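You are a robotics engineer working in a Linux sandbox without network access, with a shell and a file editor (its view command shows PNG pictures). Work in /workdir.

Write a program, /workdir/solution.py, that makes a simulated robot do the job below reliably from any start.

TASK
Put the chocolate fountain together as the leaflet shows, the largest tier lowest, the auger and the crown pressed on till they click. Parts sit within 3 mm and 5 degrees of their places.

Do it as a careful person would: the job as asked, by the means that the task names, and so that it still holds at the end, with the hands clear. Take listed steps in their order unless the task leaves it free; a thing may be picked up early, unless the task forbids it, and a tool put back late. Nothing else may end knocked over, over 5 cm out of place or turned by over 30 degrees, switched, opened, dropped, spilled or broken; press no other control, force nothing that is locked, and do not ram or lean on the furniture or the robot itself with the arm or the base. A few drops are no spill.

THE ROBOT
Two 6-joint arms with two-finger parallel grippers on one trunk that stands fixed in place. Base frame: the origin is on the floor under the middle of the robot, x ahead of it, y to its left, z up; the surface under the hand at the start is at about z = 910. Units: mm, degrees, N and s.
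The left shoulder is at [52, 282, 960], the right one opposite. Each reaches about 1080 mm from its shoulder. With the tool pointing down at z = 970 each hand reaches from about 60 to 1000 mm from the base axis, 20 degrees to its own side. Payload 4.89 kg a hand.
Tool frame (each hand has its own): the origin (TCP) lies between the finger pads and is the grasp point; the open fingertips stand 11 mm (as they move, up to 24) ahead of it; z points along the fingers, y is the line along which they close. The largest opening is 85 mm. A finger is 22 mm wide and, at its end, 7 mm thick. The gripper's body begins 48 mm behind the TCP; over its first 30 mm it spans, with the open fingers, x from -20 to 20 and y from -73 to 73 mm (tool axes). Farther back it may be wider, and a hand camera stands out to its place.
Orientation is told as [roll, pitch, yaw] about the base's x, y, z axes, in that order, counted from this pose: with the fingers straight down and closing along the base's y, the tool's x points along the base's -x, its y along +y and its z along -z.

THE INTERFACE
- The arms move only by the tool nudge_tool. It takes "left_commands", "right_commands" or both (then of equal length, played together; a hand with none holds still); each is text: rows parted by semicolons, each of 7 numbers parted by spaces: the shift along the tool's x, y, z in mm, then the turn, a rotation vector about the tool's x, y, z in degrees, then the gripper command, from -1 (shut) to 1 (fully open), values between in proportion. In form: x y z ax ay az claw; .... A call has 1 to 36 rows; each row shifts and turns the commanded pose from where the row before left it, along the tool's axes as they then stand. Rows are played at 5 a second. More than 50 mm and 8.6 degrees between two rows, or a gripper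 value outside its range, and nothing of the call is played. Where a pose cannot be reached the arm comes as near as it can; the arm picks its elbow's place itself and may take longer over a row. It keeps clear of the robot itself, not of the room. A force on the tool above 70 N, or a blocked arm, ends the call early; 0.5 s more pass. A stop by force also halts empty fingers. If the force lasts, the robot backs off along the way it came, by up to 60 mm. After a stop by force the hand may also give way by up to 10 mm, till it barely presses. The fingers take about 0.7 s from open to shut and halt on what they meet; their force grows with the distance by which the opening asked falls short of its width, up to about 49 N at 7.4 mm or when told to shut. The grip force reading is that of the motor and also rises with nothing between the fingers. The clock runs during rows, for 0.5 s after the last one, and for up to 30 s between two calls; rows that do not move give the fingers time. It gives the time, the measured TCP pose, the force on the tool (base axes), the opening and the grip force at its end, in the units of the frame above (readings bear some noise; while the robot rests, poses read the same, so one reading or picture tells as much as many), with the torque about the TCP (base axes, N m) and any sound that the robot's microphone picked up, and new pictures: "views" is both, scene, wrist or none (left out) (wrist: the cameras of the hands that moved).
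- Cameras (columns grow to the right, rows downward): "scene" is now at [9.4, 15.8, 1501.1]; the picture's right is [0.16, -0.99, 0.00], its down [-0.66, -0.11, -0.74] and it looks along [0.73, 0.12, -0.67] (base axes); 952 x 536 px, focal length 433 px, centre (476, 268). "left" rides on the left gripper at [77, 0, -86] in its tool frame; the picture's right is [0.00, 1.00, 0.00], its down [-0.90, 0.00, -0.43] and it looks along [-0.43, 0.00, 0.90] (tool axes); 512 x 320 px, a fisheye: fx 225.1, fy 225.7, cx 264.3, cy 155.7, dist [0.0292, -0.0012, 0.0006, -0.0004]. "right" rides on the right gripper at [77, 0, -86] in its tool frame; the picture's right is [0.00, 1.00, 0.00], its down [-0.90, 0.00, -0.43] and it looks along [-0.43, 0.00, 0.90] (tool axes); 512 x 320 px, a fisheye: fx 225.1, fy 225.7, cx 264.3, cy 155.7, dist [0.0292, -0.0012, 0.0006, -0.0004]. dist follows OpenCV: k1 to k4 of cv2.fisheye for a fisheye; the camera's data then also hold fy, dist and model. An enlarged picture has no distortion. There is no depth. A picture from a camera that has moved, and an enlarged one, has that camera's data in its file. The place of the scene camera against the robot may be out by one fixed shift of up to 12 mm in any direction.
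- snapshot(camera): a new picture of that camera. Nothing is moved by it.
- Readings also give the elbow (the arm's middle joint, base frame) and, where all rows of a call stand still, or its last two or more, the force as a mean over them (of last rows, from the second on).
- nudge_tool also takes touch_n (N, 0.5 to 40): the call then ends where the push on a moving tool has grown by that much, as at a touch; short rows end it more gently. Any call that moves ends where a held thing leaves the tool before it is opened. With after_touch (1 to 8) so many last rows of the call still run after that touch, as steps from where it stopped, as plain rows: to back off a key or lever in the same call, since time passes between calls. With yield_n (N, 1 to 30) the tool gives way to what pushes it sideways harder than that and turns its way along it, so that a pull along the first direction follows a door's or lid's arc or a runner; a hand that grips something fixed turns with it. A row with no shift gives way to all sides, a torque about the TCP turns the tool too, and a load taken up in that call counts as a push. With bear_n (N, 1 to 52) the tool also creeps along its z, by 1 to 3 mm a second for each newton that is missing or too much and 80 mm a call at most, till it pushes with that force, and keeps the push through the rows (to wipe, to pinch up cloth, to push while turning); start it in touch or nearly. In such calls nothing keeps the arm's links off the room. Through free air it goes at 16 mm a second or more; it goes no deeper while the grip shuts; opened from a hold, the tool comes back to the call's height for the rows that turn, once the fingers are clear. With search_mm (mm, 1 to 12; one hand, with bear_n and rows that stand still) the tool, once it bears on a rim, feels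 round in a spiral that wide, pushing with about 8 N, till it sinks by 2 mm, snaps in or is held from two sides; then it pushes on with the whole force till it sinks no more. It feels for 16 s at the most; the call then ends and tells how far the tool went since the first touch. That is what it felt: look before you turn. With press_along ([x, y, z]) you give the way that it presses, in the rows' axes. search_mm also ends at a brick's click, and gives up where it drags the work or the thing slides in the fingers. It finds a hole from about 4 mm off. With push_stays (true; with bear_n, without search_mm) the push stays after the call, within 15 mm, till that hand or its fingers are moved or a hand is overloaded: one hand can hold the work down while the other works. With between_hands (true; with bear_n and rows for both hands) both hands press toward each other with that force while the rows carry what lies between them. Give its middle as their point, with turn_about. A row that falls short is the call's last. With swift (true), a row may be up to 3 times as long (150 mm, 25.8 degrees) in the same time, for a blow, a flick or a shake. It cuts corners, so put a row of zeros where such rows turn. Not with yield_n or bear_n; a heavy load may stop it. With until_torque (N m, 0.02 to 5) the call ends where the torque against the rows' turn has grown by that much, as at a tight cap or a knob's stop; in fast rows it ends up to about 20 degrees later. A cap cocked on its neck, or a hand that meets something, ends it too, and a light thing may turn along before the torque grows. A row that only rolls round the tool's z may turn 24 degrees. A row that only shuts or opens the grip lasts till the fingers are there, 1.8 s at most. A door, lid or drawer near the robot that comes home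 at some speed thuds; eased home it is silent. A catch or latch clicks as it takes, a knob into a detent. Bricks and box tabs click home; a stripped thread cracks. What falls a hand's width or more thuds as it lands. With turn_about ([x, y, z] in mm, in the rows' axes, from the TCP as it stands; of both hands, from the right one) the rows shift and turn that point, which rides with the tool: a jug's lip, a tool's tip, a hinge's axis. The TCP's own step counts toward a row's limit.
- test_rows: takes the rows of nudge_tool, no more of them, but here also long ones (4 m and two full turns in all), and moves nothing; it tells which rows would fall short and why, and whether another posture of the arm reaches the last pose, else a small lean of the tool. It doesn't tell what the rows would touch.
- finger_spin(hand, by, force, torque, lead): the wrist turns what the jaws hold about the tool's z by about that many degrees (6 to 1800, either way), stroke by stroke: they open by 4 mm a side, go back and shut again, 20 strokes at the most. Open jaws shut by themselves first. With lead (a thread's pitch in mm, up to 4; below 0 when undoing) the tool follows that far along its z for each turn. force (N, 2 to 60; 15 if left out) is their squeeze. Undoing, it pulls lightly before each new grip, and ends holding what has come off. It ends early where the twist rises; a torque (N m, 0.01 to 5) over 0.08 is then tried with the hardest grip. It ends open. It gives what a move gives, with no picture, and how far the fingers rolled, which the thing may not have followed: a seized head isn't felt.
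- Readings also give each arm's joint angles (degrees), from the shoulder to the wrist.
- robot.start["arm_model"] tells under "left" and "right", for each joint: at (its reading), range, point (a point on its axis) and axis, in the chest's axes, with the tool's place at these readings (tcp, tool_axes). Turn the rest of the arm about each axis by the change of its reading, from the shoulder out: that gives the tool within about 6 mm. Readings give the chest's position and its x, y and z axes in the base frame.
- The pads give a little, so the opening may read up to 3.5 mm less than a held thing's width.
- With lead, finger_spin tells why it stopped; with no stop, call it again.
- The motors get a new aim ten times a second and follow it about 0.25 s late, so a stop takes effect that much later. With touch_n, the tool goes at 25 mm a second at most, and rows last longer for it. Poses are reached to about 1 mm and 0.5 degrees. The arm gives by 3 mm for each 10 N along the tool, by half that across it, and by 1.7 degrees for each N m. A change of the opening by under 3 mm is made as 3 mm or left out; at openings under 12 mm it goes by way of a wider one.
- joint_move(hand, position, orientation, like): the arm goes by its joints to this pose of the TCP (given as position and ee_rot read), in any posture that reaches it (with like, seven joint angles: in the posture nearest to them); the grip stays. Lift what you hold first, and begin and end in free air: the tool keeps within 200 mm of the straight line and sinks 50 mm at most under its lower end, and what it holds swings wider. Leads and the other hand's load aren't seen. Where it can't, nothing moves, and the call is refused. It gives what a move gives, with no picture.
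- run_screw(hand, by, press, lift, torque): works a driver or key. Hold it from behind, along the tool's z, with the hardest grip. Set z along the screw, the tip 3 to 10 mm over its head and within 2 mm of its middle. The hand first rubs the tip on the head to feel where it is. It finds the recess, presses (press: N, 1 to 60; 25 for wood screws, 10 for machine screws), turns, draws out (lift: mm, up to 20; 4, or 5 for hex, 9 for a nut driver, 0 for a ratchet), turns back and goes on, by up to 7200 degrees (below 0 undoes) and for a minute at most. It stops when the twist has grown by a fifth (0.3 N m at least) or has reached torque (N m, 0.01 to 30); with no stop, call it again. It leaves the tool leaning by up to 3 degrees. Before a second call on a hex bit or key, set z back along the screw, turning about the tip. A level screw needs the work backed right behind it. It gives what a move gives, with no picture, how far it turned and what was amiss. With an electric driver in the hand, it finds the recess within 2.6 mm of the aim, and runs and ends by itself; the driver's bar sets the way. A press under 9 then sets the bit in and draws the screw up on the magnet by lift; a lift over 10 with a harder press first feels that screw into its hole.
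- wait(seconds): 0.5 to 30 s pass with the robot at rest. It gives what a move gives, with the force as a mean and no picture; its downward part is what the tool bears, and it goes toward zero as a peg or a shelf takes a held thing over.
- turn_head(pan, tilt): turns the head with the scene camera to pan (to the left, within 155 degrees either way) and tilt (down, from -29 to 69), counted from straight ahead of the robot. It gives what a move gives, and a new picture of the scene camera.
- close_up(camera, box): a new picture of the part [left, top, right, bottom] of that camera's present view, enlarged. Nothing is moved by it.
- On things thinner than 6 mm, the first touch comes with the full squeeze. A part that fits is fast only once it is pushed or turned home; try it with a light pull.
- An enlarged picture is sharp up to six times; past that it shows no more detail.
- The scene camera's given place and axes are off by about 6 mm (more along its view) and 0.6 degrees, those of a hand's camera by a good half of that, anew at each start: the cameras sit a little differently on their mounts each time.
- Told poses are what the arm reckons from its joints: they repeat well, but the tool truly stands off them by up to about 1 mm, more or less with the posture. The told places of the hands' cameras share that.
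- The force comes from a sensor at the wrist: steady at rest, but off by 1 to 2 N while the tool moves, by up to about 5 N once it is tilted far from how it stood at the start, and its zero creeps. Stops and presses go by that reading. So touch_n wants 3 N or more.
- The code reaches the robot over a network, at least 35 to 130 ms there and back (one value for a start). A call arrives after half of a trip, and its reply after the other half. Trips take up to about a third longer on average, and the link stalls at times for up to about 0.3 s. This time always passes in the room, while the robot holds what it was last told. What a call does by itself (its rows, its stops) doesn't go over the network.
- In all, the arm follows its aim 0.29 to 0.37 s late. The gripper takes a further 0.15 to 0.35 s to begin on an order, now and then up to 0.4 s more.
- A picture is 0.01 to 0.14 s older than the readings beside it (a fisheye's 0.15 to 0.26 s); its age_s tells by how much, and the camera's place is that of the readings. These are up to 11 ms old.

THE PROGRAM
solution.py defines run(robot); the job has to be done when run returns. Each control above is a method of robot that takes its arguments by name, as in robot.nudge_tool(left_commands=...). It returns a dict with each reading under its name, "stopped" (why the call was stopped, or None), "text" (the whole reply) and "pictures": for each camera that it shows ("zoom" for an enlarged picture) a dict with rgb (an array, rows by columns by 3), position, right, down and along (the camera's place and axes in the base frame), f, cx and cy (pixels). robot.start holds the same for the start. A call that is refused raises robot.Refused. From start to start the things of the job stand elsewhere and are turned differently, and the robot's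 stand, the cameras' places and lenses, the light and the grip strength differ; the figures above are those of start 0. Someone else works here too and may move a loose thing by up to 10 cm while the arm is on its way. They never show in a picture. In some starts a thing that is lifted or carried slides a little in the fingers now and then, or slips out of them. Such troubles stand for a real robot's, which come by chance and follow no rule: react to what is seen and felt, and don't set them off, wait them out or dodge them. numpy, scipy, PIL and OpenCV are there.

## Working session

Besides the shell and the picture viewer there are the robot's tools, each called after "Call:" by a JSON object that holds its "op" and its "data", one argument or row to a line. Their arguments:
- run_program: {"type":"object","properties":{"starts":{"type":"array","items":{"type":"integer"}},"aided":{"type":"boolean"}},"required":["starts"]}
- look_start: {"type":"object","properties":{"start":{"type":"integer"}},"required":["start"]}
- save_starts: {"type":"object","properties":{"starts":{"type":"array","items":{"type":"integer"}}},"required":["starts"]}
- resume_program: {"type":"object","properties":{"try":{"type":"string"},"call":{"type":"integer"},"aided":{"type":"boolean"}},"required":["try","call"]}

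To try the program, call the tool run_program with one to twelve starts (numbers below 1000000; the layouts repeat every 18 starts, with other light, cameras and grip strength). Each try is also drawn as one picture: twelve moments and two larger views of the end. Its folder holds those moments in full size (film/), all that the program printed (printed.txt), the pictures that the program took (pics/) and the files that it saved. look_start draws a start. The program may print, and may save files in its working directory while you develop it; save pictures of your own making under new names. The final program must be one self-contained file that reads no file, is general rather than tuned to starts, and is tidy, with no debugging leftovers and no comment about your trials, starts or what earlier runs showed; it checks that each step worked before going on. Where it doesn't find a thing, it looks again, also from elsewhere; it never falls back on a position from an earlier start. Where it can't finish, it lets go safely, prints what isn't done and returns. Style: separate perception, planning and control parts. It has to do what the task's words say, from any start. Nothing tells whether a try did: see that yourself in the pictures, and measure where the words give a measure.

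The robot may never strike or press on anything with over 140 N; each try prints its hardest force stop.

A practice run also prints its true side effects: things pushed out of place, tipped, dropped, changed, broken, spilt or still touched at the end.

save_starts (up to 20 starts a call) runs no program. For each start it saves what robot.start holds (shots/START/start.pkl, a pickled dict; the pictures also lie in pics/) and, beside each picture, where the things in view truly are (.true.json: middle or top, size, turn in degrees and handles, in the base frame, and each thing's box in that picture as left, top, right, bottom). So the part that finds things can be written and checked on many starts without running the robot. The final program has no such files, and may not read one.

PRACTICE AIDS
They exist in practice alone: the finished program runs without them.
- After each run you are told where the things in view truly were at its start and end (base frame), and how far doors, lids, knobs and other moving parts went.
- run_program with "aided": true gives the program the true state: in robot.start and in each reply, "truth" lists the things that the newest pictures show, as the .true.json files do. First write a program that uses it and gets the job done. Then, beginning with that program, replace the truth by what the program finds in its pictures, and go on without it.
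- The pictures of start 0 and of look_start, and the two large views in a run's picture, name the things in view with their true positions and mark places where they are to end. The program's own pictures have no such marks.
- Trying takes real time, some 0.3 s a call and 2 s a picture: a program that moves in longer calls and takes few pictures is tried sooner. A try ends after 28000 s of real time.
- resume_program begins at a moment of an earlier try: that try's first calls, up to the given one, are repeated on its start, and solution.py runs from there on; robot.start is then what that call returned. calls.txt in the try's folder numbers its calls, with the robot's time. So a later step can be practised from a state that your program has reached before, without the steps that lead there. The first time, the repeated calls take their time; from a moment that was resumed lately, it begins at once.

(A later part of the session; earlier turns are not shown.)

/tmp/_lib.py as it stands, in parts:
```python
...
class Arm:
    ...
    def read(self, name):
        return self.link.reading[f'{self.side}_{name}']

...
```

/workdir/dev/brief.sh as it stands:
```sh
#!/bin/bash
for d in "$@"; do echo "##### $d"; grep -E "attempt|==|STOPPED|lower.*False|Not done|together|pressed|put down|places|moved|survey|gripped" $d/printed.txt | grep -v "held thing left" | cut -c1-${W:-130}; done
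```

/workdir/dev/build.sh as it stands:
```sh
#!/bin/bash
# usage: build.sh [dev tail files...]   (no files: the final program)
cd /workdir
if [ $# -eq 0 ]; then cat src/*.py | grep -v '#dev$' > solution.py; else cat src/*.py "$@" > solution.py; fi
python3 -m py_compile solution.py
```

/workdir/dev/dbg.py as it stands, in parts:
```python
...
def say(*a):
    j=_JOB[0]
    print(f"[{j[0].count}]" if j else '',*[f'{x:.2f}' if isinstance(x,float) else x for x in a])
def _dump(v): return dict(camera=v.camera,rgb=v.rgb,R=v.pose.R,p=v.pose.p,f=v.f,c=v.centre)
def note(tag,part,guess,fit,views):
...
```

Call:
{"op": "run_program", "data": {
  "starts": [201,206,213,215,211,202]
}}

```text
start 201: the program ran to its end; ended at 612 s after 272 calls; force stops 0; side effects: none; picture: runs/021_start201/film.png
truly, at the start (base frame, mm): fountain motor base middle [503.0, -278.0, 960.0], turned 2.0 degrees; fountain bowl middle [508.0, -99.0, 941.0], turned 176.0 degrees; fountain tower middle [740.0, 28.0, 949.0], turned 87.0 degrees; large tier middle [454.0, 94.0, 934.0], turned -15.0 degrees; medium tier middle [474.0, 239.0, 934.0], turned -90.0 degrees; small tier middle [418.0, 400.0, 931.0], turned 135.0 degrees; auger guide middle [625.0, 130.0, 928.0], turned 101.0 degrees; auger middle [592.0, 181.0, 1006.0], turned -90.0 degrees; fountain crown middle [576.0, 390.0, 938.0], turned 12.0 degrees; fountain parts board middle [523.0, 121.0, 922.0], turned -90.0 degrees; cream jug middle [760.0, 242.0, 960.0], turned 150.0 degrees; bean cup middle [727.0, 440.0, 948.0], turned -180.0 degrees; orange half middle [720.0, -254.0, 940.0], turned 90.0 degrees; kitchen scale tare button middle [714.0, -35.0, 929.0], slid to -0.0 (shut 0.0, open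 2.0); orange half middle [732.0, -337.0, 940.0], turned 90.0 degrees
truly, at the end (base frame, mm): fountain motor base middle [503.0, -278.0, 960.0], turned 2.0 degrees; fountain bowl middle [503.0, -273.0, 1002.0], turned 163.0 degrees; fountain tower middle [504.0, -273.0, 1074.0], turned 165.0 degrees; large tier middle [504.0, -274.0, 1055.0], turned -4.0 degrees; medium tier middle [504.0, -273.0, 1091.0], turned -150.0 degrees; small tier middle [504.0, -273.0, 1125.0], turned 61.0 degrees; auger guide middle [504.0, -273.0, 1166.0], turned 72.0 degrees; auger middle [503.0, -273.0, 1085.0], turned -140.0 degrees; fountain crown middle [504.0, -273.0, 1171.0], turned -34.0 degrees; leaflet middle [533.0, -617.0, 1043.0], turned -87.0 degrees
truly, parts that move: kitchen scale tare button slides from 0 (shut) to 2 (open) mm: -0 at the start, -0 to -0 on the way, -0 at the end; baking top drawer slides from 0 (shut) to 355 (open) mm: 0 at the start, 0 to 0 on the way, 0 at the end; mixing left drawer slides from 0 (shut) to 355 (open) mm: 0 at the start, 0 to 0 on the way, 0 at the end; press arm turns from -62 (shut) to 0 (open) degrees: -61.8 at the start, -61.8 to -61.8 on the way, -61.8 at the end; baking second drawer slides from 0 (shut) to 355 (open) mm: 0 at the start, 0 to 0 on the way, 0 at the end
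e [-0.35 -0.65 -0.42] 0.50 left [-0.68  0.35  0.07] 0.38 right [ 0.14  0.01 -0.21] 0.61
[224] #29 mate tower [ 503.57 -273.66  984.  ] d [0.22 0.36 0.  ] tilt 0.00 m 0.50 []
[224] shifts [ 1.55 -0.39 -2.02] [ 1.85 -3.03 -0.12] [-0.5   0.46 -2.09]
[224]    own scene [ 0.19 -0.07 -0.07] 0.60 left [ 0.08 -0.86 -0.04] 0.31 right [ 0.56 -0.   -0.83] 0.56
[224] #30 held guide [ 502.47 -276.1  1197.44] d [-0.35 -0.45  0.51] tilt 0.77 m 0.57 []
[225] corrected [  1.1    2.44 -15.44] 0.77 left [-0.33 -0.26  0.37] 0.38
[226] lower 240 False [  0.43  -0.04 250.73] [-0.5  0.1  0.5]
[231]    own scene [ 0.38 -0.14 -0.16] 0.65 left [ 0.29 -0.84 -0.35] 0.55 right [ 0.58 -0.22 -1.76] 0.73
[231] #31 see guide [ 503.42 -273.89 1160.75] d [-0.15 -0.23 -0.25] tilt 0.25 m 0.65 []
[231] on fountain [-0.15 -0.23  3.75]
[235] touched [ 0.03  0.16 -0.39]
[236] pressed [ 503.7 -274.2 1198.2] [-0.5 -0.8 51. ] None None
[237] eased [ 504.  -274.2 1198.3] [-0.6  0.7  0. ]
[243]    own scene [ 0.3   0.02 -0.12] 0.53 left [ 0.1  -0.18 -0.05] 0.55 right [ 0.26 -0.23 -1.21] 0.66
[243] #32 see guide [ 503.72 -274.6  1156.82] d [ 0.14 -0.95 -4.18] tilt 0.40 m 0.58 []
[243] on fountain [ 0.14 -0.95 -0.18]
[243] == crown
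[247] #33 confirm crown [577.56 388.53 919.29] d [ 2.66 -2.44  0.28] tilt 0.11 m 0.53 [0.74 0.1 ]
[247] own [577.57 388.53 919.29] 0.74
[247]   -> [577.88 388.84 919.  ]
[252] gripped right 53.60 50.20 [-0.3  0.2 -0.5] [-0.26  0.21  0.24]
[258]    own scene [ 0.05  0.17 -0.17] 0.66 left [ 0.11 -0.75 -0.35] 0.69 right [-1.25 -0.01 -0.24] 0.65
[258] #34 mate small tier [ 503.8  -274.29 1110.4 ] d [ 0.23 -0.63  0.  ] tilt 0.00 m 0.66 []
[258] shifts [ 1.31 -0.57 -1.33] [ 1.55 -2.29  0.74] [ 0.57  0.45 -1.33]
[258]    own scene [-0.56  0.31  0.32] 0.73 left [ 0.01 -0.83 -0.13] 0.63 right [ 0.3   0.06 -0.38] 0.72
[258] #35 held crown [ 502.36 -273.88 1201.3 ] d [-0.   -0.17 -0.2 ] tilt 0.75 m 0.72 []
[259] corrected [  1.43  -0.41 -16.3 ] 0.75 left [ 0.43  0.05 -0.41] 0.15
[260] lower 243 True [  0.01  -0.14 243.63] [-0.8  0.1  2.9]
[261] lower 238 False [ -0.46  -0.14 243.72] [-1.5  0.  -0.2]
[262] HEARD snap
[262] pressed [ 498.4 -273.4 1191.3] [ 0.5  0.  19.8] snap None
[263] eased [ 497.6 -273.4 1191.3] [-0.2  0.6  5.8]
[268]    own scene [ 0.68 -0.46 -0.32] 0.71 left [ 0.05 -0.5  -0.2 ] 0.74 right [ 0.59  0.07 -0.49] 0.78
[268] #36 see crown [ 503.97 -274.46 1152.43] d [ 0.17 -0.17  0.43] tilt 0.10 m 0.74 []
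[268] on fountain [ 0.17 -0.17  0.43]
The fountain is put together.

start 206: the program ran to its end; ended at 611 s after 270 calls; force stops 1, the hardest at 70 N; side effects: none; picture: runs/021_start206/film.png
truly, at the start (base frame, mm): fountain motor base middle [524.0, -434.0, 960.0], turned -5.0 degrees; fountain bowl middle [568.0, -232.0, 941.0], turned -92.0 degrees; fountain tower middle [796.0, -116.0, 949.0], turned 93.0 degrees; large tier middle [534.0, -58.0, 934.0], turned -92.0 degrees; medium tier middle [502.0, 77.0, 934.0], turned 85.0 degrees; small tier middle [536.0, 219.0, 934.0], turned -119.0 degrees; auger guide middle [616.0, 102.0, 928.0], turned 16.0 degrees; auger middle [647.0, 20.0, 1006.0], turned -92.0 degrees; fountain crown middle [672.0, 217.0, 938.0], turned 179.0 degrees; orange half middle [770.0, -404.0, 940.0], turned 90.0 degrees; orange half middle [782.0, -487.0, 940.0], turned 90.0 degrees; orange half middle [770.0, -570.0, 940.0], turned 90.0 degrees; serving board middle [780.0, -487.0, 916.0], turned 90.0 degrees; leaflet middle [593.0, -782.0, 1043.0], turned -88.0 degrees; fountain parts board middle [575.0, -37.0, 922.0], turned -92.0 degrees; kitchen scale tare button middle [764.0, -185.0, 929.0], slid to -0.0 (shut 0.0, open 2.0)
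truly, at the end (base frame, mm): fountain motor base middle [524.0, -434.0, 960.0], turned -5.0 degrees; fountain bowl middle [524.0, -431.0, 1002.0], turned -87.0 degrees; fountain tower middle [524.0, -431.0, 1074.0], turned 165.0 degrees; large tier middle [525.0, -431.0, 1055.0], turned -77.0 degrees; medium tier middle [524.0, -431.0, 1091.0], turned 123.0 degrees; small tier middle [525.0, -430.0, 1125.0], turned -160.0 degrees; auger guide middle [524.0, -430.0, 1166.0], turned -14.0 degrees; auger middle [524.0, -430.0, 1085.0], turned -117.0 degrees; fountain crown middle [524.0, -431.0, 1171.0], turned 144.0 degrees
truly, parts that move: kitchen scale tare button slides from 0 (shut) to 2 (open) mm: -0 at the start, -0 to -0 on the way, -0 at the end; mill crank turns from 0 (shut) to 360 (open) degrees: 0 at the start, 0 to 0 on the way, 0 at the end; mixing left drawer slides from 0 (shut) to 355 (open) mm: 0 at the start, 0 to 0 on the way, 0 at the end; baking top drawer slides from 0 (shut) to 355 (open) mm: 0 at the start, 0 to 0 on the way, 0 at the end; baking second drawer slides from 0 (shut) to 355 (open) mm: 0 at the start, 0 to 0 on the way, 0 at the end; grounds drawer slides from 0 (shut) to 80 (open) mm: 0 at the start, 0 to 0 on the way, 0 at the end
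1 -0.91  0.15] 0.34 right [ 0.64 -0.04 -0.81] 0.61
[222] #31 held guide [ 521.93 -431.03 1196.26] d [ 0.08 -0.47  0.16] tilt 0.17 m 0.59 []
[223] corrected [  2.84  -0.11 -14.26] 0.17 left [ 0.54  0.09 -0.36] 0.17
[224] lower 240 False [ -0.44   0.01 250.06] [ 0.3  0.2 -1.2]
[229]    own scene [ 0.56 -0.38 -0.32] 0.71 left [ 0.19 -1.1  -0.43] 0.53 right [ 0.97  0.12 -1.75] 0.70
[229] #32 see guide [ 524.38 -430.68 1160.05] d [-0.38  0.45  0.05] tilt 0.38 m 0.70 []
[229] on fountain [-0.38  0.45  3.05]
[233] touched [-0.17  0.23 -0.48]
[234] STOPPED stopped in row 12 (right hand): the force on the tool passed its limit at 70 N (the readings are from after the stop); the commanded pose is now the m
[234] pressed [ 525.1 -431.8 1198.8] [0.5 0.2 2.7] None stopped in row 12 (right hand): the force on the tool passed its limit at 70 N (the readings are from after the stop); the commanded pose is now the measured one
[235] eased [ 525.4 -431.7 1198.9] [ 0.4  1.1 -0.4]
[241]    own scene [ 0.35 -0.17 -0.18] 0.66 left [ 0.23 -0.55 -0.24] 0.49 right [ 0.55  0.01 -1.38] 0.69
[241] #33 see guide [ 524.75 -430.75 1156.9 ] d [-0.01  0.39 -3.1 ] tilt 0.70 m 0.66 []
[241] on fountain [-0.01  0.39 -0.1 ]
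[241] == crown
[245] #34 confirm crown [674.83 218.19 915.3 ] d [ 4.2   1.09 -2.98] tilt 0.16 m 0.45 [0.3  0.59]
[245] own [672.52 216.96 918.76] 0.73
[245]   -> [672.33 216.85 919.  ]
[250] gripped right 53.60 40.60 [1.2 0.9 3.3] [-0.25 -0.15  1.12]
[256]    own scene [ 0.2  -0.32 -0.06] 0.74 left [-0.07  0.21 -0.11] 0.66 right [ 0.16  0.01 -0.28] 0.52
[256] #35 mate small tier [ 525.55 -430.97 1110.4 ] d [0.78 0.17 0.  ] tilt 0.00 m 0.66 []
[256] shifts [0.5  0.02 0.61] [-0.13 -0.77  2.49] [ 0.33 -0.42  0.58]
[256]    own scene [ 0.11 -0.25 -0.19] 0.74 left [ 0.03 -0.65 -0.14] 0.58 right [ 0.22  0.02 -0.08] 0.75
[256] #36 held crown [ 524.   -430.87 1199.83] d [ 0.32 -0.42  0.62] tilt 0.10 m 0.74 []
[257] corrected [  1.55  -0.09 -14.83] 0.10 left [ 0.45 -0.09 -0.33] 0.10
[258] lower 243 True [  0.25  -0.21 243.63] [0.7 0.2 0.9]
[259] lower 238 False [  0.25  -0.11 243.63] [0.3 1.  0.3]
[260] HEARD snap
[260] pressed [ 521.6 -430.3 1191.2] [-0.7 -0.6 19.7] snap None
[261] eased [ 521.4 -430.1 1191.3] [1.1 0.  4.7]
[266]    own scene [ 0.66 -0.48 -0.41] 0.70 left [ 0.23 -0.43  0.03] 0.77 right [ 0.15 -0.02 -0.29] 0.86
[266] #37 see crown [ 525.29 -431.26 1152.46] d [-0.26 -0.3   0.46] tilt 0.11 m 0.77 []
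[266] on fountain [-0.26 -0.3   0.46]
The fountain is put together.

start 213: the program ran to its end; ended at 789 s after 367 calls; force stops 0; side effects: none; picture: runs/021_start213/film.png
truly, at the start (base frame, mm): fountain motor base middle [501.0, -349.0, 960.0], turned 11.0 degrees; fountain bowl middle [521.0, -148.0, 941.0], turned -89.0 degrees; fountain tower middle [588.0, 54.0, 1009.0], turned 108.0 degrees; large tier middle [479.0, 24.0, 934.0], turned -89.0 degrees; medium tier middle [469.0, 164.0, 934.0], turned -89.0 degrees; small tier middle [469.0, 328.0, 934.0], turned 139.0 degrees; auger guide middle [642.0, 221.0, 924.0], turned -88.0 degrees; auger middle [588.0, 108.0, 1006.0], turned -89.0 degrees; fountain crown middle [597.0, 325.0, 938.0], turned 135.0 degrees; fountain parts board middle [519.0, 47.0, 922.0], turned -89.0 degrees; cream jug middle [760.0, 142.0, 960.0], turned 150.0 degrees
truly, at the end (base frame, mm): fountain motor base middle [501.0, -349.0, 960.0], turned 11.0 degrees; fountain bowl middle [500.0, -345.0, 1002.0], turned -107.0 degrees; fountain tower middle [499.0, -345.0, 1074.0], turned 78.0 degrees; large tier middle [499.0, -345.0, 1055.0], turned -117.0 degrees; medium tier middle [500.0, -345.0, 1091.0], turned -59.0 degrees; small tier middle [499.0, -345.0, 1125.0], turned 82.0 degrees; auger guide middle [500.0, -345.0, 1166.0], turned -90.0 degrees; auger middle [501.0, -345.0, 1085.0], turned 173.0 degrees; fountain crown middle [499.0, -345.0, 1171.0], turned 89.0 degrees; leaflet middle [542.0, -692.0, 1043.0], turned -88.0 degrees
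truly, parts that move: baking top drawer slides from 0 (shut) to 355 (open) mm: 0 at the start, 0 to 0 on the way, 0 at the end; mill crank turns from 0 (shut) to 360 (open) degrees: 0 at the start, 0 to 0 on the way, 0 at the end; kitchen scale tare button slides from 0 (shut) to 2 (open) mm: -0 at the start, -0 to -0 on the way, -0 at the end; press arm turns from -62 (shut) to 0 (open) degrees: -61.8 at the start, -61.8 to -61.8 on the way, -61.8 at the end; mixing left drawer slides from 0 (shut) to 355 (open) mm: 0 at the start, 0 to 0 on the way, 0 at the end; baking second drawer slides from 0 (shut) to 355 (open) mm: 0 at the start, 0 to 0 on the way, 0 at the end; grounds drawer slides from 0 (shut) to 80 (open) mm: 0 at the start, 0 to 0 on the way, 0 at the end
] None None
[315] eased [ 499.2 -345.6 1198.8] [0.2 1.5 3.1]
[321]    own scene [ 0.49 -0.31 -0.31] 0.72 left [0.33 0.02 0.03] 0.63 right [-0.32 -0.29 -1.17] 0.72
[321] #40 see guide [ 499.61 -345.8  1156.92] d [ 0.32 -0.04 -4.08] tilt 0.71 m 0.72 []
[321] on fountain [ 0.32 -0.04 -0.08]
[321] == crown
[325] #41 confirm crown [598.09 324.17 919.75] d [ 1.63 -2.05  1.31] tilt 0.18 m 0.47 [0.77 0.13]
[325] own [598.12 324.2  919.71] 0.77
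[325]   -> [598.62 324.68 919.  ]
[330] gripped right 53.60 42.90 [-0.8  1.6  1.5] [-0.53 -0.61  0.51]
[337]    own scene [-0.47  0.26  0.48] 0.71 left [0.31 1.83 0.85] 0.61 right [-0.72  0.07  1.02] 0.66
[337] #42 mate small tier [ 499.48 -345.41 1110.4 ] d [0.19 0.35 0.  ] tilt 0.00 m 0.66 []
[337] shifts [ 0.86 -0.27 -0.42] [ 1.99 -2.42  1.73] [ 0.22  0.3  -0.89]
[337]    own scene [-0.59  0.34  0.3 ] 0.72 left [0.11 0.18 0.25] 0.45 right [ 0.3   0.05 -0.21] 0.79
[337] #43 held crown [ 499.38 -348.21 1202.83] d [-0.8  -2.89  1.91] tilt 2.89 m 0.72 []
[338] corrected [  0.1    2.81 -17.83] 2.89 left [-0.32  0.5  -0.39] 0.49
[341]    own scene [-0.21  0.32  0.19] 0.70 left [-0.25  0.41  0.24] 0.63 right [-0.01 -0.14  0.19] 0.65
[341] #44 mate small tier [ 499.56 -345.58 1110.4 ] d [ 0.08 -0.18  0.  ] tilt 0.00 m 0.65 []
[341] shifts [ 1.   -0.54 -0.46] [ 2.17 -2.78  1.65] [ 0.15  0.49 -0.93]
[341]    own scene [-0.31  0.18  0.22] 0.73 left [ 0.01 -0.62 -0.16] 0.47 right [ 0.24  0.05 -0.19] 0.77
[341] #45 held crown [ 499.8  -345.78 1185.74] d [0.   0.13 0.35] tilt 0.44 m 0.73 []
[342] corrected [-0.24  0.2  -0.74] 0.44 left [ 0.18 -0.17  0.09] 0.32
[343] lower 243 True [  0.29  -0.09 243.91] [0.1 1.7 2.2]
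[344] lower 238 False [  0.09  -0.09 244.01] [-0.7  1.9  0.8]
[345] pressed [ 497.5 -344.3 1190.2] [-0.3  1.4 19. ] None None
[346] eased [ 497.3 -344.7 1190.2] [1.5 2.8 4.4]
[351]    own scene [ 0.6  -0.48 -0.28] 0.69 left [ 0.25 -1.28 -0.5 ] 0.70 right [ 0.37  0.12 -0.5 ] 0.86
[351] #46 see crown [ 499.16 -345.63 1153.72] d [-0.4  -0.04  1.72] tilt 0.24 m 0.70 []
[351] on fountain [-0.4  -0.04  1.72]
[355] touched [-0.06 -0.02 -0.46]
[356] HEARD snap
[356] pressed [ 499.4 -345.1 1201.4] [-2.8  0.4 48.9] snap None
[357] eased [ 499.9 -345.4 1202.1] [-0.3  1.3  5.8]
[363]    own scene [ 0.55 -0.27 -0.23] 0.70 left [ 0.08 -0.95 -0.37] 0.70 right [ 0.19  0.01 -0.49] 0.73
[363] #47 see crown [ 499.7  -345.84 1152.4 ] d [ 0.14 -0.26  0.4 ] tilt 0.27 m 0.70 []
[363] on fountain [ 0.14 -0.26  0.4 ]
The fountain is put together.

start 215: the program ran to its end; ended at 627 s after 284 calls; force stops 0; side effects: none; picture: runs/021_start215/film.png
truly, at the start (base frame, mm): fountain motor base middle [673.0, -281.0, 960.0], turned -85.0 degrees; fountain bowl middle [701.0, -66.0, 941.0], turned 46.0 degrees; fountain tower middle [762.0, 138.0, 1009.0], turned -16.0 degrees; large tier middle [625.0, 130.0, 934.0], turned -5.0 degrees; medium tier middle [623.0, 258.0, 934.0], turned -89.0 degrees; small tier middle [627.0, 394.0, 934.0], turned 93.0 degrees; auger guide middle [719.0, 310.0, 928.0], turned -57.0 degrees; auger middle [742.0, 201.0, 1006.0], turned -89.0 degrees; fountain crown middle [726.0, 445.0, 934.0], turned 17.0 degrees; fountain parts board middle [673.0, 140.0, 922.0], turned -89.0 degrees
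truly, at the end (base frame, mm): fountain motor base middle [673.0, -281.0, 960.0], turned -85.0 degrees; fountain bowl middle [677.0, -281.0, 1002.0], turned 31.0 degrees; fountain tower middle [677.0, -281.0, 1074.0], turned -46.0 degrees; large tier middle [677.0, -281.0, 1055.0], turned -41.0 degrees; medium tier middle [677.0, -281.0, 1091.0], turned -134.0 degrees; small tier middle [677.0, -281.0, 1125.0], turned 35.0 degrees; auger guide middle [677.0, -281.0, 1166.0], turned -87.0 degrees; auger middle [677.0, -281.0, 1085.0], turned -87.0 degrees; fountain crown middle [677.0, -281.0, 1171.0], turned -124.0 degrees; leaflet middle [682.0, -637.0, 1043.0], turned -89.0 degrees
truly, parts that move: kitchen scale tare button slides from 0 (shut) to 2 (open) mm: -0 at the start, -0 to -0 on the way, -0 at the end; mixing left drawer slides from 0 (shut) to 355 (open) mm: 0 at the start, 0 to 0 on the way, 0 at the end; baking top drawer slides from 0 (shut) to 355 (open) mm: 0 at the start, 0 to 0 on the way, 0 at the end; baking second drawer slides from 0 (shut) to 355 (open) mm: 0 at the start, 0 to 0 on the way, 0 at the end; mill crank turns from 0 (shut) to 360 (open) degrees: 0 at the start, 0 to 0 on the way, 0 at the end; grounds drawer slides from 0 (shut) to 80 (open) mm: 0 at the start, 0 to 0 on the way, 0 at the end
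11] #29 see guide [ 677.62 -281.69 1160.74] d [-0.26 -0.49 -0.26] tilt 0.23 m 0.67 []
[211] on fountain [-0.26 -0.49  3.74]
[215] touched [-0.08 -0.5  -0.28]
[216] pressed [ 677.  -281.5 1198.4] [ 2.5  0.2 50.1] None None
[217] eased [ 678.2 -281.5 1198.5] [-1.5  0.9  8.9]
[223]    own scene [ 0.03 -0.08  0.05] 0.66 left [ 0.05 -0.47 -0.26] 0.55 right [-0.75 -0.37 -1.08] 0.70
[223] #30 see guide [ 676.92 -281.37 1156.84] d [-0.96 -0.16 -4.16] tilt 0.06 m 0.66 []
[223] on fountain [-0.96 -0.16 -0.16]
[223] == crown
[227] #31 confirm crown [727.11 438.8  915.86] d [-0.6   1.42 -0.84] tilt 19.85 m 0.57 [0.75 0.27]
[230] #32 confirm crown [726.64 438.23 916.26] d [-0.47 -0.57  0.4 ] tilt 20.63 m 0.54 [0.72 0.25]
[235] gripped left 52.00 47.40 [-1.   0.4  0.8] [0.15 0.29 0.33]
[239] put down [632.62  76.2  918.99] [0.2 0.4 1. ]
[245] #33 confirm crown [632.56  76.77 919.07] d [-0.06  0.57  0.08] tilt 0.10 m 0.47 [0.75 0.12]
[245] own [632.62  76.8  918.93] 0.75
[245]   -> [632.59  76.79 919.  ]
[250] gripped right 53.00 47.30 [-0.3  0.4  0.4] [-0.5   0.15  0.3 ]
[257]    own scene [ 0.07  0.05 -0.11] 0.58 left [0.05 0.45 0.36] 0.73 right [-1.49 -0.3   0.55] 0.64
[257] #34 mate small tier [ 678.01 -281.25 1110.4 ] d [ 0.13 -0.04  0.  ] tilt 0.00 m 0.64 []
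[257] shifts [-0.78  0.47  1.38] [-0.37  0.17  0.04] [ 0.71 -0.82  0.06]
[257]    own scene [-0.24  0.04  0.12] 0.69 left [-0.1  -0.6  -0.29] 0.67 right [ 0.44  0.01 -0.38] 0.71
[257] #35 held crown [ 678.81 -282.   1201.05] d [ 0.43 -0.11  1.05] tilt 0.34 m 0.69 []
[258] corrected [ -0.8    0.75 -16.05] 0.34 left [ 0.2  -0.25  0.26] 0.24
[259] lower 243 True [ -0.1    0.29 244.25] [0.4 0.4 2.6]
[260] lower 238 False [ -0.3    0.35 244.24] [0.4 0.1 2.2]
[261] pressed [ 676.5 -280.6 1188.7] [ 1.7  0.2 19.2] None None
[262] eased [ 677.  -280.6 1188.9] [0.2 0.7 5. ]
[268]    own scene [-0.13  0.04  0.22] 0.64 left [-0.04 -0.95 -0.55] 0.74 right [ 0.25 -0.1  -0.51] 0.76
[268] #36 see crown [ 677.78 -281.26 1153.75] d [-0.23 -0.01  1.75] tilt 0.18 m 0.74 []
[268] on fountain [-0.23 -0.01  1.75]
[272] touched [ 0.09 -0.15 -0.89]
[273] HEARD snap
[273] pressed [ 677.6 -281.6 1200.7] [ 0.4 -0.1 50.4] snap None
[274] eased [ 678.2 -281.9 1201.5] [-1.3  0.7 11.6]
[280]    own scene [-0.14 -0.03  0.14] 0.63 left [ 0.03 -0.26 -0.2 ] 0.73 right [ 0.22 -0.06 -0.47] 0.76
[280] #37 see crown [ 677.79 -281.43 1152.68] d [-0.22 -0.18  0.68] tilt 0.19 m 0.73 []
[280] on fountain [-0.22 -0.18  0.68]
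The fountain is put together.

start 211: the program ran to its end; ended at 615 s after 281 calls; force stops 0; side effects: none; picture: runs/021_start211/film.png
truly, at the start (base frame, mm): fountain motor base middle [662.0, -342.0, 960.0], turned -85.0 degrees; fountain bowl middle [573.0, -131.0, 941.0], turned -172.0 degrees; fountain tower middle [859.0, -25.0, 950.0], turned 88.0 degrees; large tier middle [586.0, 39.0, 934.0], turned -92.0 degrees; medium tier middle [581.0, 215.0, 934.0], turned -90.0 degrees; small tier middle [565.0, 337.0, 934.0], turned 10.0 degrees; auger guide middle [678.0, 157.0, 928.0], turned 86.0 degrees; auger middle [699.0, 116.0, 1006.0], turned -92.0 degrees; fountain crown middle [724.0, 339.0, 938.0], turned 90.0 degrees; fountain parts board middle [626.0, 59.0, 922.0], turned -92.0 degrees
truly, at the end (base frame, mm): fountain motor base middle [662.0, -342.0, 960.0], turned -85.0 degrees; fountain bowl middle [666.0, -342.0, 1002.0], turned 173.0 degrees; fountain tower middle [666.0, -341.0, 1074.0], turned 15.0 degrees; large tier middle [667.0, -341.0, 1055.0], turned -122.0 degrees; medium tier middle [666.0, -341.0, 1091.0], turned -135.0 degrees; small tier middle [666.0, -341.0, 1125.0], turned -34.0 degrees; auger guide middle [666.0, -342.0, 1166.0], turned -19.0 degrees; auger middle [666.0, -342.0, 1085.0], turned -130.0 degrees; fountain crown middle [666.0, -341.0, 1171.0], turned 45.0 degrees; leaflet middle [634.0, -673.0, 1043.0], turned -92.0 degrees
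truly, parts that move: mill crank turns from 0 (shut) to 360 (open) degrees: 0 at the start, 0 to 0 on the way, 0 at the end; kitchen scale tare button slides from 0 (shut) to 2 (open) mm: -0 at the start, -0 to -0 on the way, -0 at the end; mixing left drawer slides from 0 (shut) to 355 (open) mm: 0 at the start, 0 to 0 on the way, 0 at the end; baking top drawer slides from 0 (shut) to 355 (open) mm: 0 at the start, 0 to 0 on the way, 0 at the end; baking second drawer slides from 0 (shut) to 355 (open) mm: 0 at the start, 0 to 0 on the way, 0 at the end; grounds drawer slides from 0 (shut) to 80 (open) mm: 0 at the start, 0 to 0 on the way, 0 at the end
 guide [ 665.5  -343.54 1195.11] d [ 0.01 -0.91 -0.09] tilt 0.22 m 0.56 []
[221] corrected [  0.32   1.75 -13.11] 0.22 left [-0.72 -0.7   0.13] 0.49
[222] lower 240 False [ -0.18  -0.35 248.69] [1.1 0.8 0.3]
[227]    own scene [ 0.13 -0.05  0.01] 0.71 left [ 0.09 -0.47 -0.2 ] 0.62 right [ 0.52  0.02 -0.69] 0.71
[227] #32 see guide [ 665.4  -342.19 1158.63] d [-0.43 -0.4  -0.37] tilt 0.64 m 0.72 []
[227] on fountain [-0.43 -0.4   1.63]
[231] touched [-0.53 -0.1   0.03]
[232] pressed [ 665.2 -342.  1198.8] [-0.1 -0.5 50. ] None None
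[233] eased [ 665.5 -342.  1198.9] [-0.3  0.7  5.6]
[239]    own scene [ 0.07 -0.04  0.04] 0.67 left [ 0.16 -0.69 -0.31] 0.57 right [ 0.15 -0.01 -0.58] 0.69
[239] #33 see guide [ 665.36 -342.03 1156.95] d [-0.47 -0.24 -2.05] tilt 0.31 m 0.68 []
[239] on fountain [-0.47 -0.24 -0.05]
[239] == crown
[243] #34 confirm crown [723.67 338.91 919.88] d [ 0.92 -1.77  1.09] tilt 0.08 m 0.45 [0.76 0.14]
[243] own [723.67 338.9  919.9 ] 0.76
[243]   -> [724.62 339.89 919.  ]
[248] gripped right 52.20 39.90 [-0.2  0.3 -0.2] [-0.63 -0.4   0.04]
[255]    own scene [-0.14  0.03  0.13] 0.61 left [ 0.02 -0.08 -0.1 ] 0.68 right [-0.31 -0.02  0.44] 0.70
[255] #35 mate small tier [ 665.55 -341.79 1110.4 ] d [-0.28  0.01  0.  ] tilt 0.00 m 0.69 []
[255] shifts [ 0.71 -0.23 -0.77] [ 0.27 -1.57  1.75] [-0.07  0.19 -0.38]
[255]    own scene [-0.24  0.07  0.06] 0.72 left [ 0.09 -0.54 -0.09] 0.60 right [ 0.06  0.08 -0.03] 0.72
[255] #36 held crown [ 665.53 -342.38 1200.37] d [-1.2  -0.28  0.76] tilt 0.30 m 0.72 []
[256] corrected [  0.02   0.59 -15.37] 0.30 left [ 0.72  0.41 -0.08] 0.30
[257] lower 243 True [  1.08  -0.11 243.88] [1.1 1.3 1.8]
[258] lower 238 False [  0.51  -0.06 243.99] [1.5 0.9 1.3]
[259] pressed [ 661.5 -341.1 1191.2] [ 1.5 -0.1 19.1] None None
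[260] eased [ 660.8 -341.2 1191.3] [ 3.8  0.5 10. ]
[265]    own scene [-0.08 -0.09  0.05] 0.65 left [ 0.14 -0.4  -0.05] 0.76 right [ 0.1   0.18 -0.17] 0.75
[265] #37 see crown [ 665.54 -341.71 1153.57] d [-0.01  0.08  1.57] tilt 0.16 m 0.75 []
[265] on fountain [-0.01  0.08  1.57]
[269] touched [-0.25  0.39 -0.51]
[270] HEARD snap
[270] pressed [ 665.4 -341.4 1201.8] [-0.2 -0.7 49.6] snap None
[271] eased [ 665.9 -341.5 1202. ] [ 0.7 -0.2  8.4]
[277]    own scene [ 0.08 -0.27 -0.14] 0.62 left [ 0.08 -0.4  -0.14] 0.73 right [-0.15  0.1   0.35] 0.76
[277] #38 see crown [ 665.75 -341.61 1152.49] d [0.2  0.18 0.49] tilt 0.14 m 0.73 []
[277] on fountain [0.2  0.18 0.49]
The fountain is put together.

start 202: the program ran to its end; ended at 586 s after 275 calls; force stops 0; side effects: none; picture: runs/021_start202/film.png
truly, at the start (base frame, mm): fountain motor base middle [587.0, -269.0, 960.0], turned -90.0 degrees; fountain bowl middle [577.0, -54.0, 941.0], turned -91.0 degrees; fountain tower middle [651.0, 110.0, 1009.0], turned -91.0 degrees; large tier middle [503.0, 115.0, 934.0], turned -78.0 degrees; medium tier middle [537.0, 261.0, 934.0], turned -91.0 degrees; small tier middle [537.0, 430.0, 934.0], turned -42.0 degrees; auger guide middle [664.0, 263.0, 928.0], turned 94.0 degrees; auger middle [653.0, 200.0, 1006.0], turned -91.0 degrees; fountain crown middle [666.0, 380.0, 938.0], turned -72.0 degrees; fountain parts board middle [582.0, 141.0, 922.0], turned -91.0 degrees; orange half middle [770.0, -254.0, 940.0], turned 90.0 degrees; orange half middle [782.0, -337.0, 940.0], turned 90.0 degrees; kitchen scale tare button middle [764.0, -35.0, 929.0], slid to -0.0 (shut 0.0, open 2.0); serving board middle [780.0, -337.0,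 916.0], turned 90.0 degrees; orange half middle [770.0, -420.0, 940.0], turned 90.0 degrees; bean cup middle [777.0, 440.0, 948.0], turned -180.0 degrees
truly, at the end (base frame, mm): fountain motor base middle [587.0, -269.0, 960.0], turned -90.0 degrees; fountain bowl middle [591.0, -269.0, 1002.0], turned -121.0 degrees; fountain tower middle [590.0, -269.0, 1074.0], turned -121.0 degrees; large tier middle [590.0, -269.0, 1055.0], turned -123.0 degrees; medium tier middle [591.0, -270.0, 1091.0], turned -130.0 degrees; small tier middle [590.0, -270.0, 1125.0], turned -102.0 degrees; auger guide middle [591.0, -269.0, 1166.0], turned 48.0 degrees; auger middle [591.0, -269.0, 1085.0], turned -156.0 degrees; fountain crown middle [590.0, -269.0, 1171.0], turned -132.0 degrees; leaflet middle [564.0, -603.0, 1043.0], turned -90.0 degrees
truly, parts that move: kitchen scale tare button slides from 0 (shut) to 2 (open) mm: -0 at the start, -0 to -0 on the way, -0 at the end; mixing left drawer slides from 0 (shut) to 355 (open) mm: 0 at the start, 0 to 0 on the way, 0 at the end; baking top drawer slides from 0 (shut) to 355 (open) mm: 0 at the start, 0 to 0 on the way, 0 at the end; mill crank turns from 0 (shut) to 360 (open) degrees: 0 at the start, 0 to 0 on the way, 0 at the end; baking second drawer slides from 0 (shut) to 355 (open) mm: 0 at the start, 0 to 0 on the way, 0 at the end; grounds drawer slides from 0 (shut) to 80 (open) mm: 0 at the start, 0 to 0 on the way, 0 at the end
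 guide [ 589.95 -269.36 1182.24] d [-0.18  0.14  0.03] tilt 0.33 m 0.55 []
[215] corrected [ 0.29 -0.34 -0.24] 0.33 left [ 0.39  0.37 -0.44] 0.36
[216] lower 240 False [  0.17  -0.27 250.94] [1.1 0.1 0. ]
[221]    own scene [ 0.24 -0.12 -0.06] 0.69 left [ 0.15 -1.11 -0.44] 0.58 right [ 0.69 -0.1  -0.91] 0.72
[221] #32 see guide [ 590.45 -270.12 1160.62] d [ 0.22 -0.42 -0.38] tilt 0.05 m 0.69 []
[221] on fountain [ 0.22 -0.42  3.62]
[225] touched [-0.14 -0.9   0.24]
[226] pressed [ 590.2 -270.2 1198.8] [ 1.5 -1.  50.1] None None
[227] eased [ 590.5 -270.2 1198.8] [ 0.1 -0.5  5.1]
[233]    own scene [ 0.16 -0.2  -0.18] 0.62 left [-0.41 -0.97 -0.34] 0.51 right [ 0.42  0.09 -0.68] 0.60
[233] #33 see guide [ 590.82 -269.96 1156.92] d [ 0.59 -0.26 -4.08] tilt 0.41 m 0.60 []
[233] on fountain [ 0.59 -0.26 -0.08]
[233] == crown
[237] #34 confirm crown [664.3  381.56 919.57] d [-0.2  -0.08  0.54] tilt 0.21 m 0.41 [0.14 0.66]
[237] own [665.96 379.19 920.84] 0.72
[237]   -> [667.35 381.6  919.  ]
[242] gripped right 52.40 40.20 [ 2.4 -1.8 -0.1] [-0.36  0.   -0.06]
[248]    own scene [ 0.74 -0.18 -0.44] 0.68 left [ 0.15 -0.99 -0.6 ] 0.65 right [-0.07 -0.08 -0.12] 0.65
[248] #35 mate small tier [ 590.1  -270.16 1110.4 ] d [-0.14 -0.46  0.  ] tilt 0.00 m 0.65 []
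[248] shifts [ 1.63 -0.51 -1.91] [ 0.26 -2.93  0.75] [ 0.44  0.27 -1.39]
[248]    own scene [-0.29  0.03  0.14] 0.70 left [ 0.06 -0.6  -0.17] 0.62 right [ 0.12  0.19 -0.12] 0.64
[248] #36 held crown [ 590.67 -270.1  1200.97] d [-1.96 -0.11  0.56] tilt 0.09 m 0.65 []
[249] corrected [ -0.57  -0.06 -15.97] 0.09 left [-0.67 -0.16  0.33] 0.09
[250] lower 243 True [ -0.33   0.31 243.47] [ 2.4 -0.3  1.3]
[251] lower 238 False [ -0.33   0.41 243.57] [ 2.6 -0.1 -0.1]
[252] pressed [ 586.3 -269.1 1190.8] [ 4.4 -0.8 18.2] None None
[253] eased [ 585.2 -269.2 1191. ] [6.6 0.1 8.9]
[259]    own scene [-0.15  0.19  0.29] 0.71 left [-0.02 -0.34 -0.14] 0.75 right [ 0.63 -0.09 -0.51] 0.75
[259] #37 see crown [ 589.81 -270.   1153.58] d [-0.29  0.16  1.58] tilt 0.17 m 0.75 []
[259] on fountain [-0.29  0.16  1.58]
[263] touched [ 0.2   0.96 -0.22]
[264] HEARD snap
[264] pressed [ 589.9 -269.5 1201.9] [ 1.3 -1.1 50.3] snap None
[265] eased [ 590.4 -269.5 1202.3] [ 1.2 -0.1  5.7]
[271]    own scene [-0.48 -0.11  0.01] 0.71 left [-0.49 -0.44 -0.18] 0.75 right [-0.02  0.08  0.14] 0.74
[271] #38 see crown [ 590.29 -269.72 1152.59] d [0.19 0.44 0.59] tilt 0.12 m 0.74 []
[271] on fountain [0.19 0.44 0.59]
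The fountain is put together.
```

```bash
cd /workdir; W=150 dev/brief.sh runs/021_start2* | grep -v "^\[[0-9]*\] ==" | grep -v gripped | cut -c1-140
```

```text
##### runs/021_start201
 survey 0.51 [521. 120. 919.] base [ 503. -275.  960.] t0 bowl [ 508. -100.  941.] t0 auger [ 591.  181. 1006.] t0 tower [740.  28. 949.] t9
[48] lower 66 False [ 0.09 -0.3  70.25] [ 0.1  0.  -2.3]
[72] lower 78 False [-0.31 -0.25 89.67] [-0.7  0.1 -0.3]
[73] pressed [ 497.8 -273.4 1140.7] [ 0.9  0.7 46.2] snap None
[98] put down [560.03 -90.71 940.08] [-0.2  0.1  1. ]
[122] lower 70 False [ 0.34  0.47 74.33] [-1.5 -0.2 -1.1]
[148] lower 126.30 False [  0.99   0.04 129.63] [0.7 2.  0. ]
[174] lower 161.70 False [  0.01   0.48 166.04] [-1.2  0.6 -1.5]
[203] lower 196.40 False [  0.1    0.04 199.91] [-1.2 -0.3 -0.2]
[226] lower 240 False [  0.43  -0.04 250.73] [-0.5  0.1  0.5]
[236] pressed [ 503.7 -274.2 1198.2] [-0.5 -0.8 51. ] None None
[261] lower 238 False [ -0.46  -0.14 243.72] [-1.5  0.  -0.2]
[262] pressed [ 498.4 -273.4 1191.3] [ 0.5  0.  19.8] snap None
The fountain is put together.
##### runs/021_start202
 survey 0.53 [580. 141. 919.] base [ 591. -270.  960.] t0 bowl [576. -54. 941.] t0 auger [ 652.  200. 1006.] t0 tower [ 650.  110. 1010.] t0
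[50] lower 66 False [ 0.28  0.71 70.22] [ 0.6  0.  -2.1]
[73] lower 78 False [ 0.3  -0.44 90.13] [0.6 0.3 0.1]
[74] pressed [ 587.6 -268.7 1129.9] [ 1.4 -1.1 41. ] snap None
[101] lower 70 False [-0.05  0.47 74.28] [ 1.6 -0.2 -0.1]
[127] lower 126.30 False [ -0.34   0.05 130.25] [ 2.8  0.1 -0.8]
[151] lower 183.70 False [  1.37  -0.13 200.49] [ 3.1 -0.8 -2.2]
[157] lower 161.70 False [ -0.03   0.22 166.3 ] [ 3.2 -0.3 -1.6]
[182] lower 218.40 False [  0.68   0.07 237.89] [ 2.3 -0.4 -2.2]
[189] lower 196.40 False [ -0.04  -0.31 200.74] [ 2.7  0.1 -1.4]
[216] lower 240 False [  0.17  -0.27 250.94] [1.1 0.1 0. ]
[226] pressed [ 590.2 -270.2 1198.8] [ 1.5 -1.  50.1] None None
[251] lower 238 False [ -0.33   0.41 243.57] [ 2.6 -0.1 -0.1]
[252] pressed [ 586.3 -269.1 1190.8] [ 4.4 -0.8 18.2] None None
[264] pressed [ 589.9 -269.5 1201.9] [ 1.3 -1.1 50.3] snap None
The fountain is put together.
##### runs/021_start206
 survey 0.55 [575. -36. 919.] base [ 525. -430.  960.] t0 bowl [ 569. -232.  941.] t0 auger [ 648.   20. 1005.] t1 tower [ 796. -115.  948.]
[50] lower 66 False [ 0.37  0.39 70.34] [-0.3 -0.3 -1.9]
[74] lower 78 False [ 0.28  0.24 89.79] [-0.3  0.1  0.2]
[75] pressed [ 526.4 -428.8 1128.6] [-3.3  0.4 40.8] snap None
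[98] put down [ 524.53 -279.37  939.95] [-0.3  0.7  0.3]
[120] lower 70 False [ 0.5  -0.38 74.55] [1.9 0.5 0.9]
[145] lower 126.30 False [  0.01  -0.5  130.01] [-0.3  0.7 -0.3]
[170] lower 161.70 False [  0.48  -0.07 166.29] [-1.3  0.5 -0.3]
[200] lower 196.40 False [ -0.64  -0.22 199.99] [ 1.3 -0.1 -0.1]
[224] lower 240 False [ -0.44   0.01 250.06] [ 0.3  0.2 -1.2]
[234] STOPPED stopped in row 12 (right hand): the force on the tool passed its limit at 70 N (the readings are from after the stop); the com
[234] pressed [ 525.1 -431.8 1198.8] [0.5 0.2 2.7] None stopped in row 12 (right hand): the force on the tool passed its limit at 70 N (the 
[259] lower 238 False [  0.25  -0.11 243.63] [0.3 1.  0.3]
[260] pressed [ 521.6 -430.3 1191.2] [-0.7 -0.6 19.7] snap None
The fountain is put together.
##### runs/021_start211
 survey 0.53 [625.  60. 919.] base [ 666. -343.  960.] t0 bowl [ 572. -131.  941.] t0 auger [ 698.  117. 1006.] t0 tower [859. -24. 950.] t8
[50] lower 66 False [ 0.04 -0.07 70.08] [ 0.4 -0.1 -2.2]
[73] lower 78 False [ 0.02 -0.39 89.69] [1.4 0.3 1. ]
[74] pressed [ 661.1 -341.3 1134.9] [ 1.7  0.3 38.3] snap None
[97] put down [ 656.77 -148.08  940.03] [ 1.  -0.3  0. ]
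[124] lower 70 False [ 0.97  0.54 73.46] [1.6 0.1 1.1]
[149] lower 126.30 False [  1.04  -0.1  130.19] [2.  1.1 1.5]
[174] lower 161.70 False [ -0.11  -0.   166.46] [2.6 0.5 0.8]
[199] lower 196.40 False [  0.42   0.1  200.3 ] [1.  0.9 0.4]
[222] lower 240 False [ -0.18  -0.35 248.69] [1.1 0.8 0.3]
[232] pressed [ 665.2 -342.  1198.8] [-0.1 -0.5 50. ] None None
[258] lower 238 False [  0.51  -0.06 243.99] [1.5 0.9 1.3]
[259] pressed [ 661.5 -341.1 1191.2] [ 1.5 -0.1 19.1] None None
[270] pressed [ 665.4 -341.4 1201.8] [-0.2 -0.7 49.6] snap None
The fountain is put together.
##### runs/021_start213
 survey 0.44 [518.  45. 919.] base [ 501. -346.  960.] t0 bowl [ 521. -149.  941.] t0 auger [ 586.  108. 1005.] t0 tower [ 585.   54. 1010.]
[48] lower 66 False [ 0.92 -0.75 71.93] [-0.1  1.1 -1.7]
[73] lower 78 False [ 0.17 -0.3  89.8 ] [-0.1  0.7  1.7]
[74] pressed [ 499.2 -343.4 1124. ] [-0.3 -2.1 35.6] snap None
[101] lower 70 False [ 0.35 -0.47 74.05] [0.6 0.9 0.8]
large tier, attempt 1: the large tier slipped from the fingers
[130] places [array([ 489., -175.,  934.]), array([ 476., -171.,  958.])]
[152] lower 126.30 False [ -0.78  -0.61 129.6 ] [0.7 0.7 1.9]
[182] lower 161.70 False [  0.74  -0.16 166.08] [-0.6  0.8  1.7]
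small tier, attempt 1: the small tier slipped from the fingers
[209] places [array([473., 217., 934.])]
[231] lower 196.40 False [ -0.06  -0.26 199.9 ] [0.  0.7 1.1]
guide, attempt 1: the fingers met something on the way to the guide
[258] places [array([643., 222., 925.]), array([624., 214., 943.]), array([616., 241., 937.]), array([635., 249., 919.]), array([ 712., -150
[278] put down [560.   -69.04 918.  ] [ 0.2 -0.6  1.2]
[298] lower 240 False [  0.82   0.04 258.07] [ 0.1  1.1 -0.2]
[302] STOPPED stopped in row 11 (right hand): it sank and bears again, or is held from two sides; the commanded pose is now the measured one
[302] pressed [ 500.4 -344.8 1187.5] [0.5 1.2 0.6] None stopped in row 11 (right hand): it sank and bears again, or is held from two sides; 
[304] lower 240 False [  0.87  -0.29 250.6 ] [-0.6  1.2  0.6]
[314] pressed [ 498.9 -345.5 1198.7] [-2.3  0.1 49.3] None None
[344] lower 238 False [  0.09  -0.09 244.01] [-0.7  1.9  0.8]
[345] pressed [ 497.5 -344.3 1190.2] [-0.3  1.4 19. ] None None
[356] pressed [ 499.4 -345.1 1201.4] [-2.8  0.4 48.9] snap None
The fountain is put together.
##### runs/021_start215
 survey 0.46 [673. 141. 919.] base [ 677. -281.  960.] t0 bowl [702. -67. 942.] t0 auger [ 743.  200. 1006.] t0 tower [ 763.  137. 1011.] t0
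[50] lower 66 False [-0.16  0.09 70.43] [-0.3  2.  -0.5]
[74] lower 78 False [ 0.72  0.06 90.07] [2.2 1.2 1.3]
[75] pressed [ 666.4 -281.1 1138.3] [ 2.9  3.  46.8] snap None
[102] lower 70 False [-0.85  0.1  74.63] [2.4 1.  0.6]
[127] lower 126.30 False [  0.22   0.15 130.11] [2.9 1.6 1.4]
[151] lower 183.70 False [  0.92   0.13 198.09] [ 3.   0.9 -0.5]
[157] lower 161.70 False [ -0.31   0.22 166.72] [3.1 1.5 2. ]
[182] lower 196.40 False [ -0.16   0.5  200.08] [2.9 1.  0.8]
[206] lower 240 False [ -0.58  -0.53 251.26] [ 2.6  1.6 -1.3]
[216] pressed [ 677.  -281.5 1198.4] [ 2.5  0.2 50.1] None None
[239] put down [632.62  76.2  918.99] [0.2 0.4 1. ]
[260] lower 238 False [ -0.3    0.35 244.24] [0.4 0.1 2.2]
[261] pressed [ 676.5 -280.6 1188.7] [ 1.7  0.2 19.2] None None
[273] pressed [ 677.6 -281.6 1200.7] [ 0.4 -0.1 50.4] snap None
The fountain is put together.
```

```bash
cd /workdir; python3 - <<'E'
p='dev/dbg.py';s=open(p).read()
s=s.replace('''    print(f"[{j[0].count}]" if j else '',*[f'{x:.2f}' if isinstance(x,float) else x for x in a])
''','''    with open('log.txt','a') as f: _print(f"[{j[0].count}]" if j else '',*[f'{x:.2f}' if isinstance(x,float) else x for x in a],file=f)
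import builtins
_print=builtins.print
def print(*a):
    _print(*a);say(*a)
''')
open(p,'w').write(s)
E
cat > dev/brief.sh <<'E'
#!/bin/bash
for d in "$@"; do echo "##### $d"; f=$d/log.txt; [ -f $f ] || f=$d/printed.txt; grep -E "${P:-attempt|STOPPED|lower.*False|Not done|together|pressed|put down|places|moved}" $f | grep -v "held thing left" | cut -c1-${W:-130}; done
E
dev/build.sh dev/dbg.py; ls runs/021_start213 | head -20; grep -n -B12 -A6 "fingers met" runs/021_start213/printed.txt | cut -c1-170
```

```text
calls.txt
film
film.png
note001.pkl
note002.pkl
note003.pkl
note004.pkl
note005.pkl
note006.pkl
note007.pkl
note008.pkl
note009.pkl
note010.pkl
note011.pkl
note012.pkl
note013.pkl
note014.pkl
note015.pkl
note016.pkl
note017.pkl
121-[227]    own scene [-0.28  0.25  0.1 ] 0.63 left [-0.42  0.72  0.69] 0.53 right [-0.39 -0.04  1.53] 0.81
122-[227] #28 held small tier [ 499.85 -347.52 1195.3 ] d [-0.16 -1.26 -0.2 ] tilt 0.19 m 0.63 []
123-[228] corrected [ -1.47   2.36 -13.3 ] 0.19 left [-0.67 -0.34 -0.3 ] 0.19
124-[229] lower 240 True [  0.34   0.24 239.7 ] [-0.6  1.1 -0.3]
125-[230] lower 218.40 True [  0.14  -0.46 219.  ] [0.4 1.2 0.1]
126-[231] lower 196.40 False [ -0.06  -0.26 199.9 ] [0.  0.7 1.1]
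127-[236]    own scene [-0.21  0.32  0.16] 0.73 left [-0.65  1.07  0.74] 0.70 right [-0.32 -0.23  1.4 ] 0.77
128-[236] #29 see small tier [ 498.39 -345.36 1109.73] d [ 0.01 -0.2  -0.27] tilt 0.26 m 0.73 []
129-[236] on fountain [ 0.01 -0.2  -0.67]
130-[236] == guide
131-[241] #30 confirm guide [633.23 221.7  922.46] d [-22.42  -0.49   1.35] tilt 87.66 m 0.35 [0.16 0.49]
132-[245] #31 confirm guide [631.13 220.57 924.26] d [-2.1  -1.13  1.8 ] tilt 89.50 m 0.47 [0.57 0.35]
133:guide, attempt 1: the fingers met something on the way to the guide
134-[258] fountain [ 1.46 -0.39 -0.02] 0.33
135-[258] places [array([643., 222., 925.]), array([624., 214., 943.]), array([616., 241., 937.]), array([635., 249., 919.]), array([ 712., -150.,  924.]), array([690., -
136-[261] #32 confirm guide [633.28 221.63 922.42] d [-19.15  -0.92  -2.01] tilt 87.79 m 0.34 [0.15 0.49]
137-[264] #33 confirm guide [633.66 221.85 922.08] d [ 0.38  0.21 -0.34] tilt 87.63 m 0.35 [0.15 0.5 ]
138-[269] #34 confirm guide [631.16 220.55 924.22] d [-2.5  -1.3   2.15] tilt 89.60 m 0.48 [0.6  0.34]
139-[274] gripped left 28.50 44.00 [ 0.6 -0.4 -2.5] [ 0.03 -0.2  -0.56]
```

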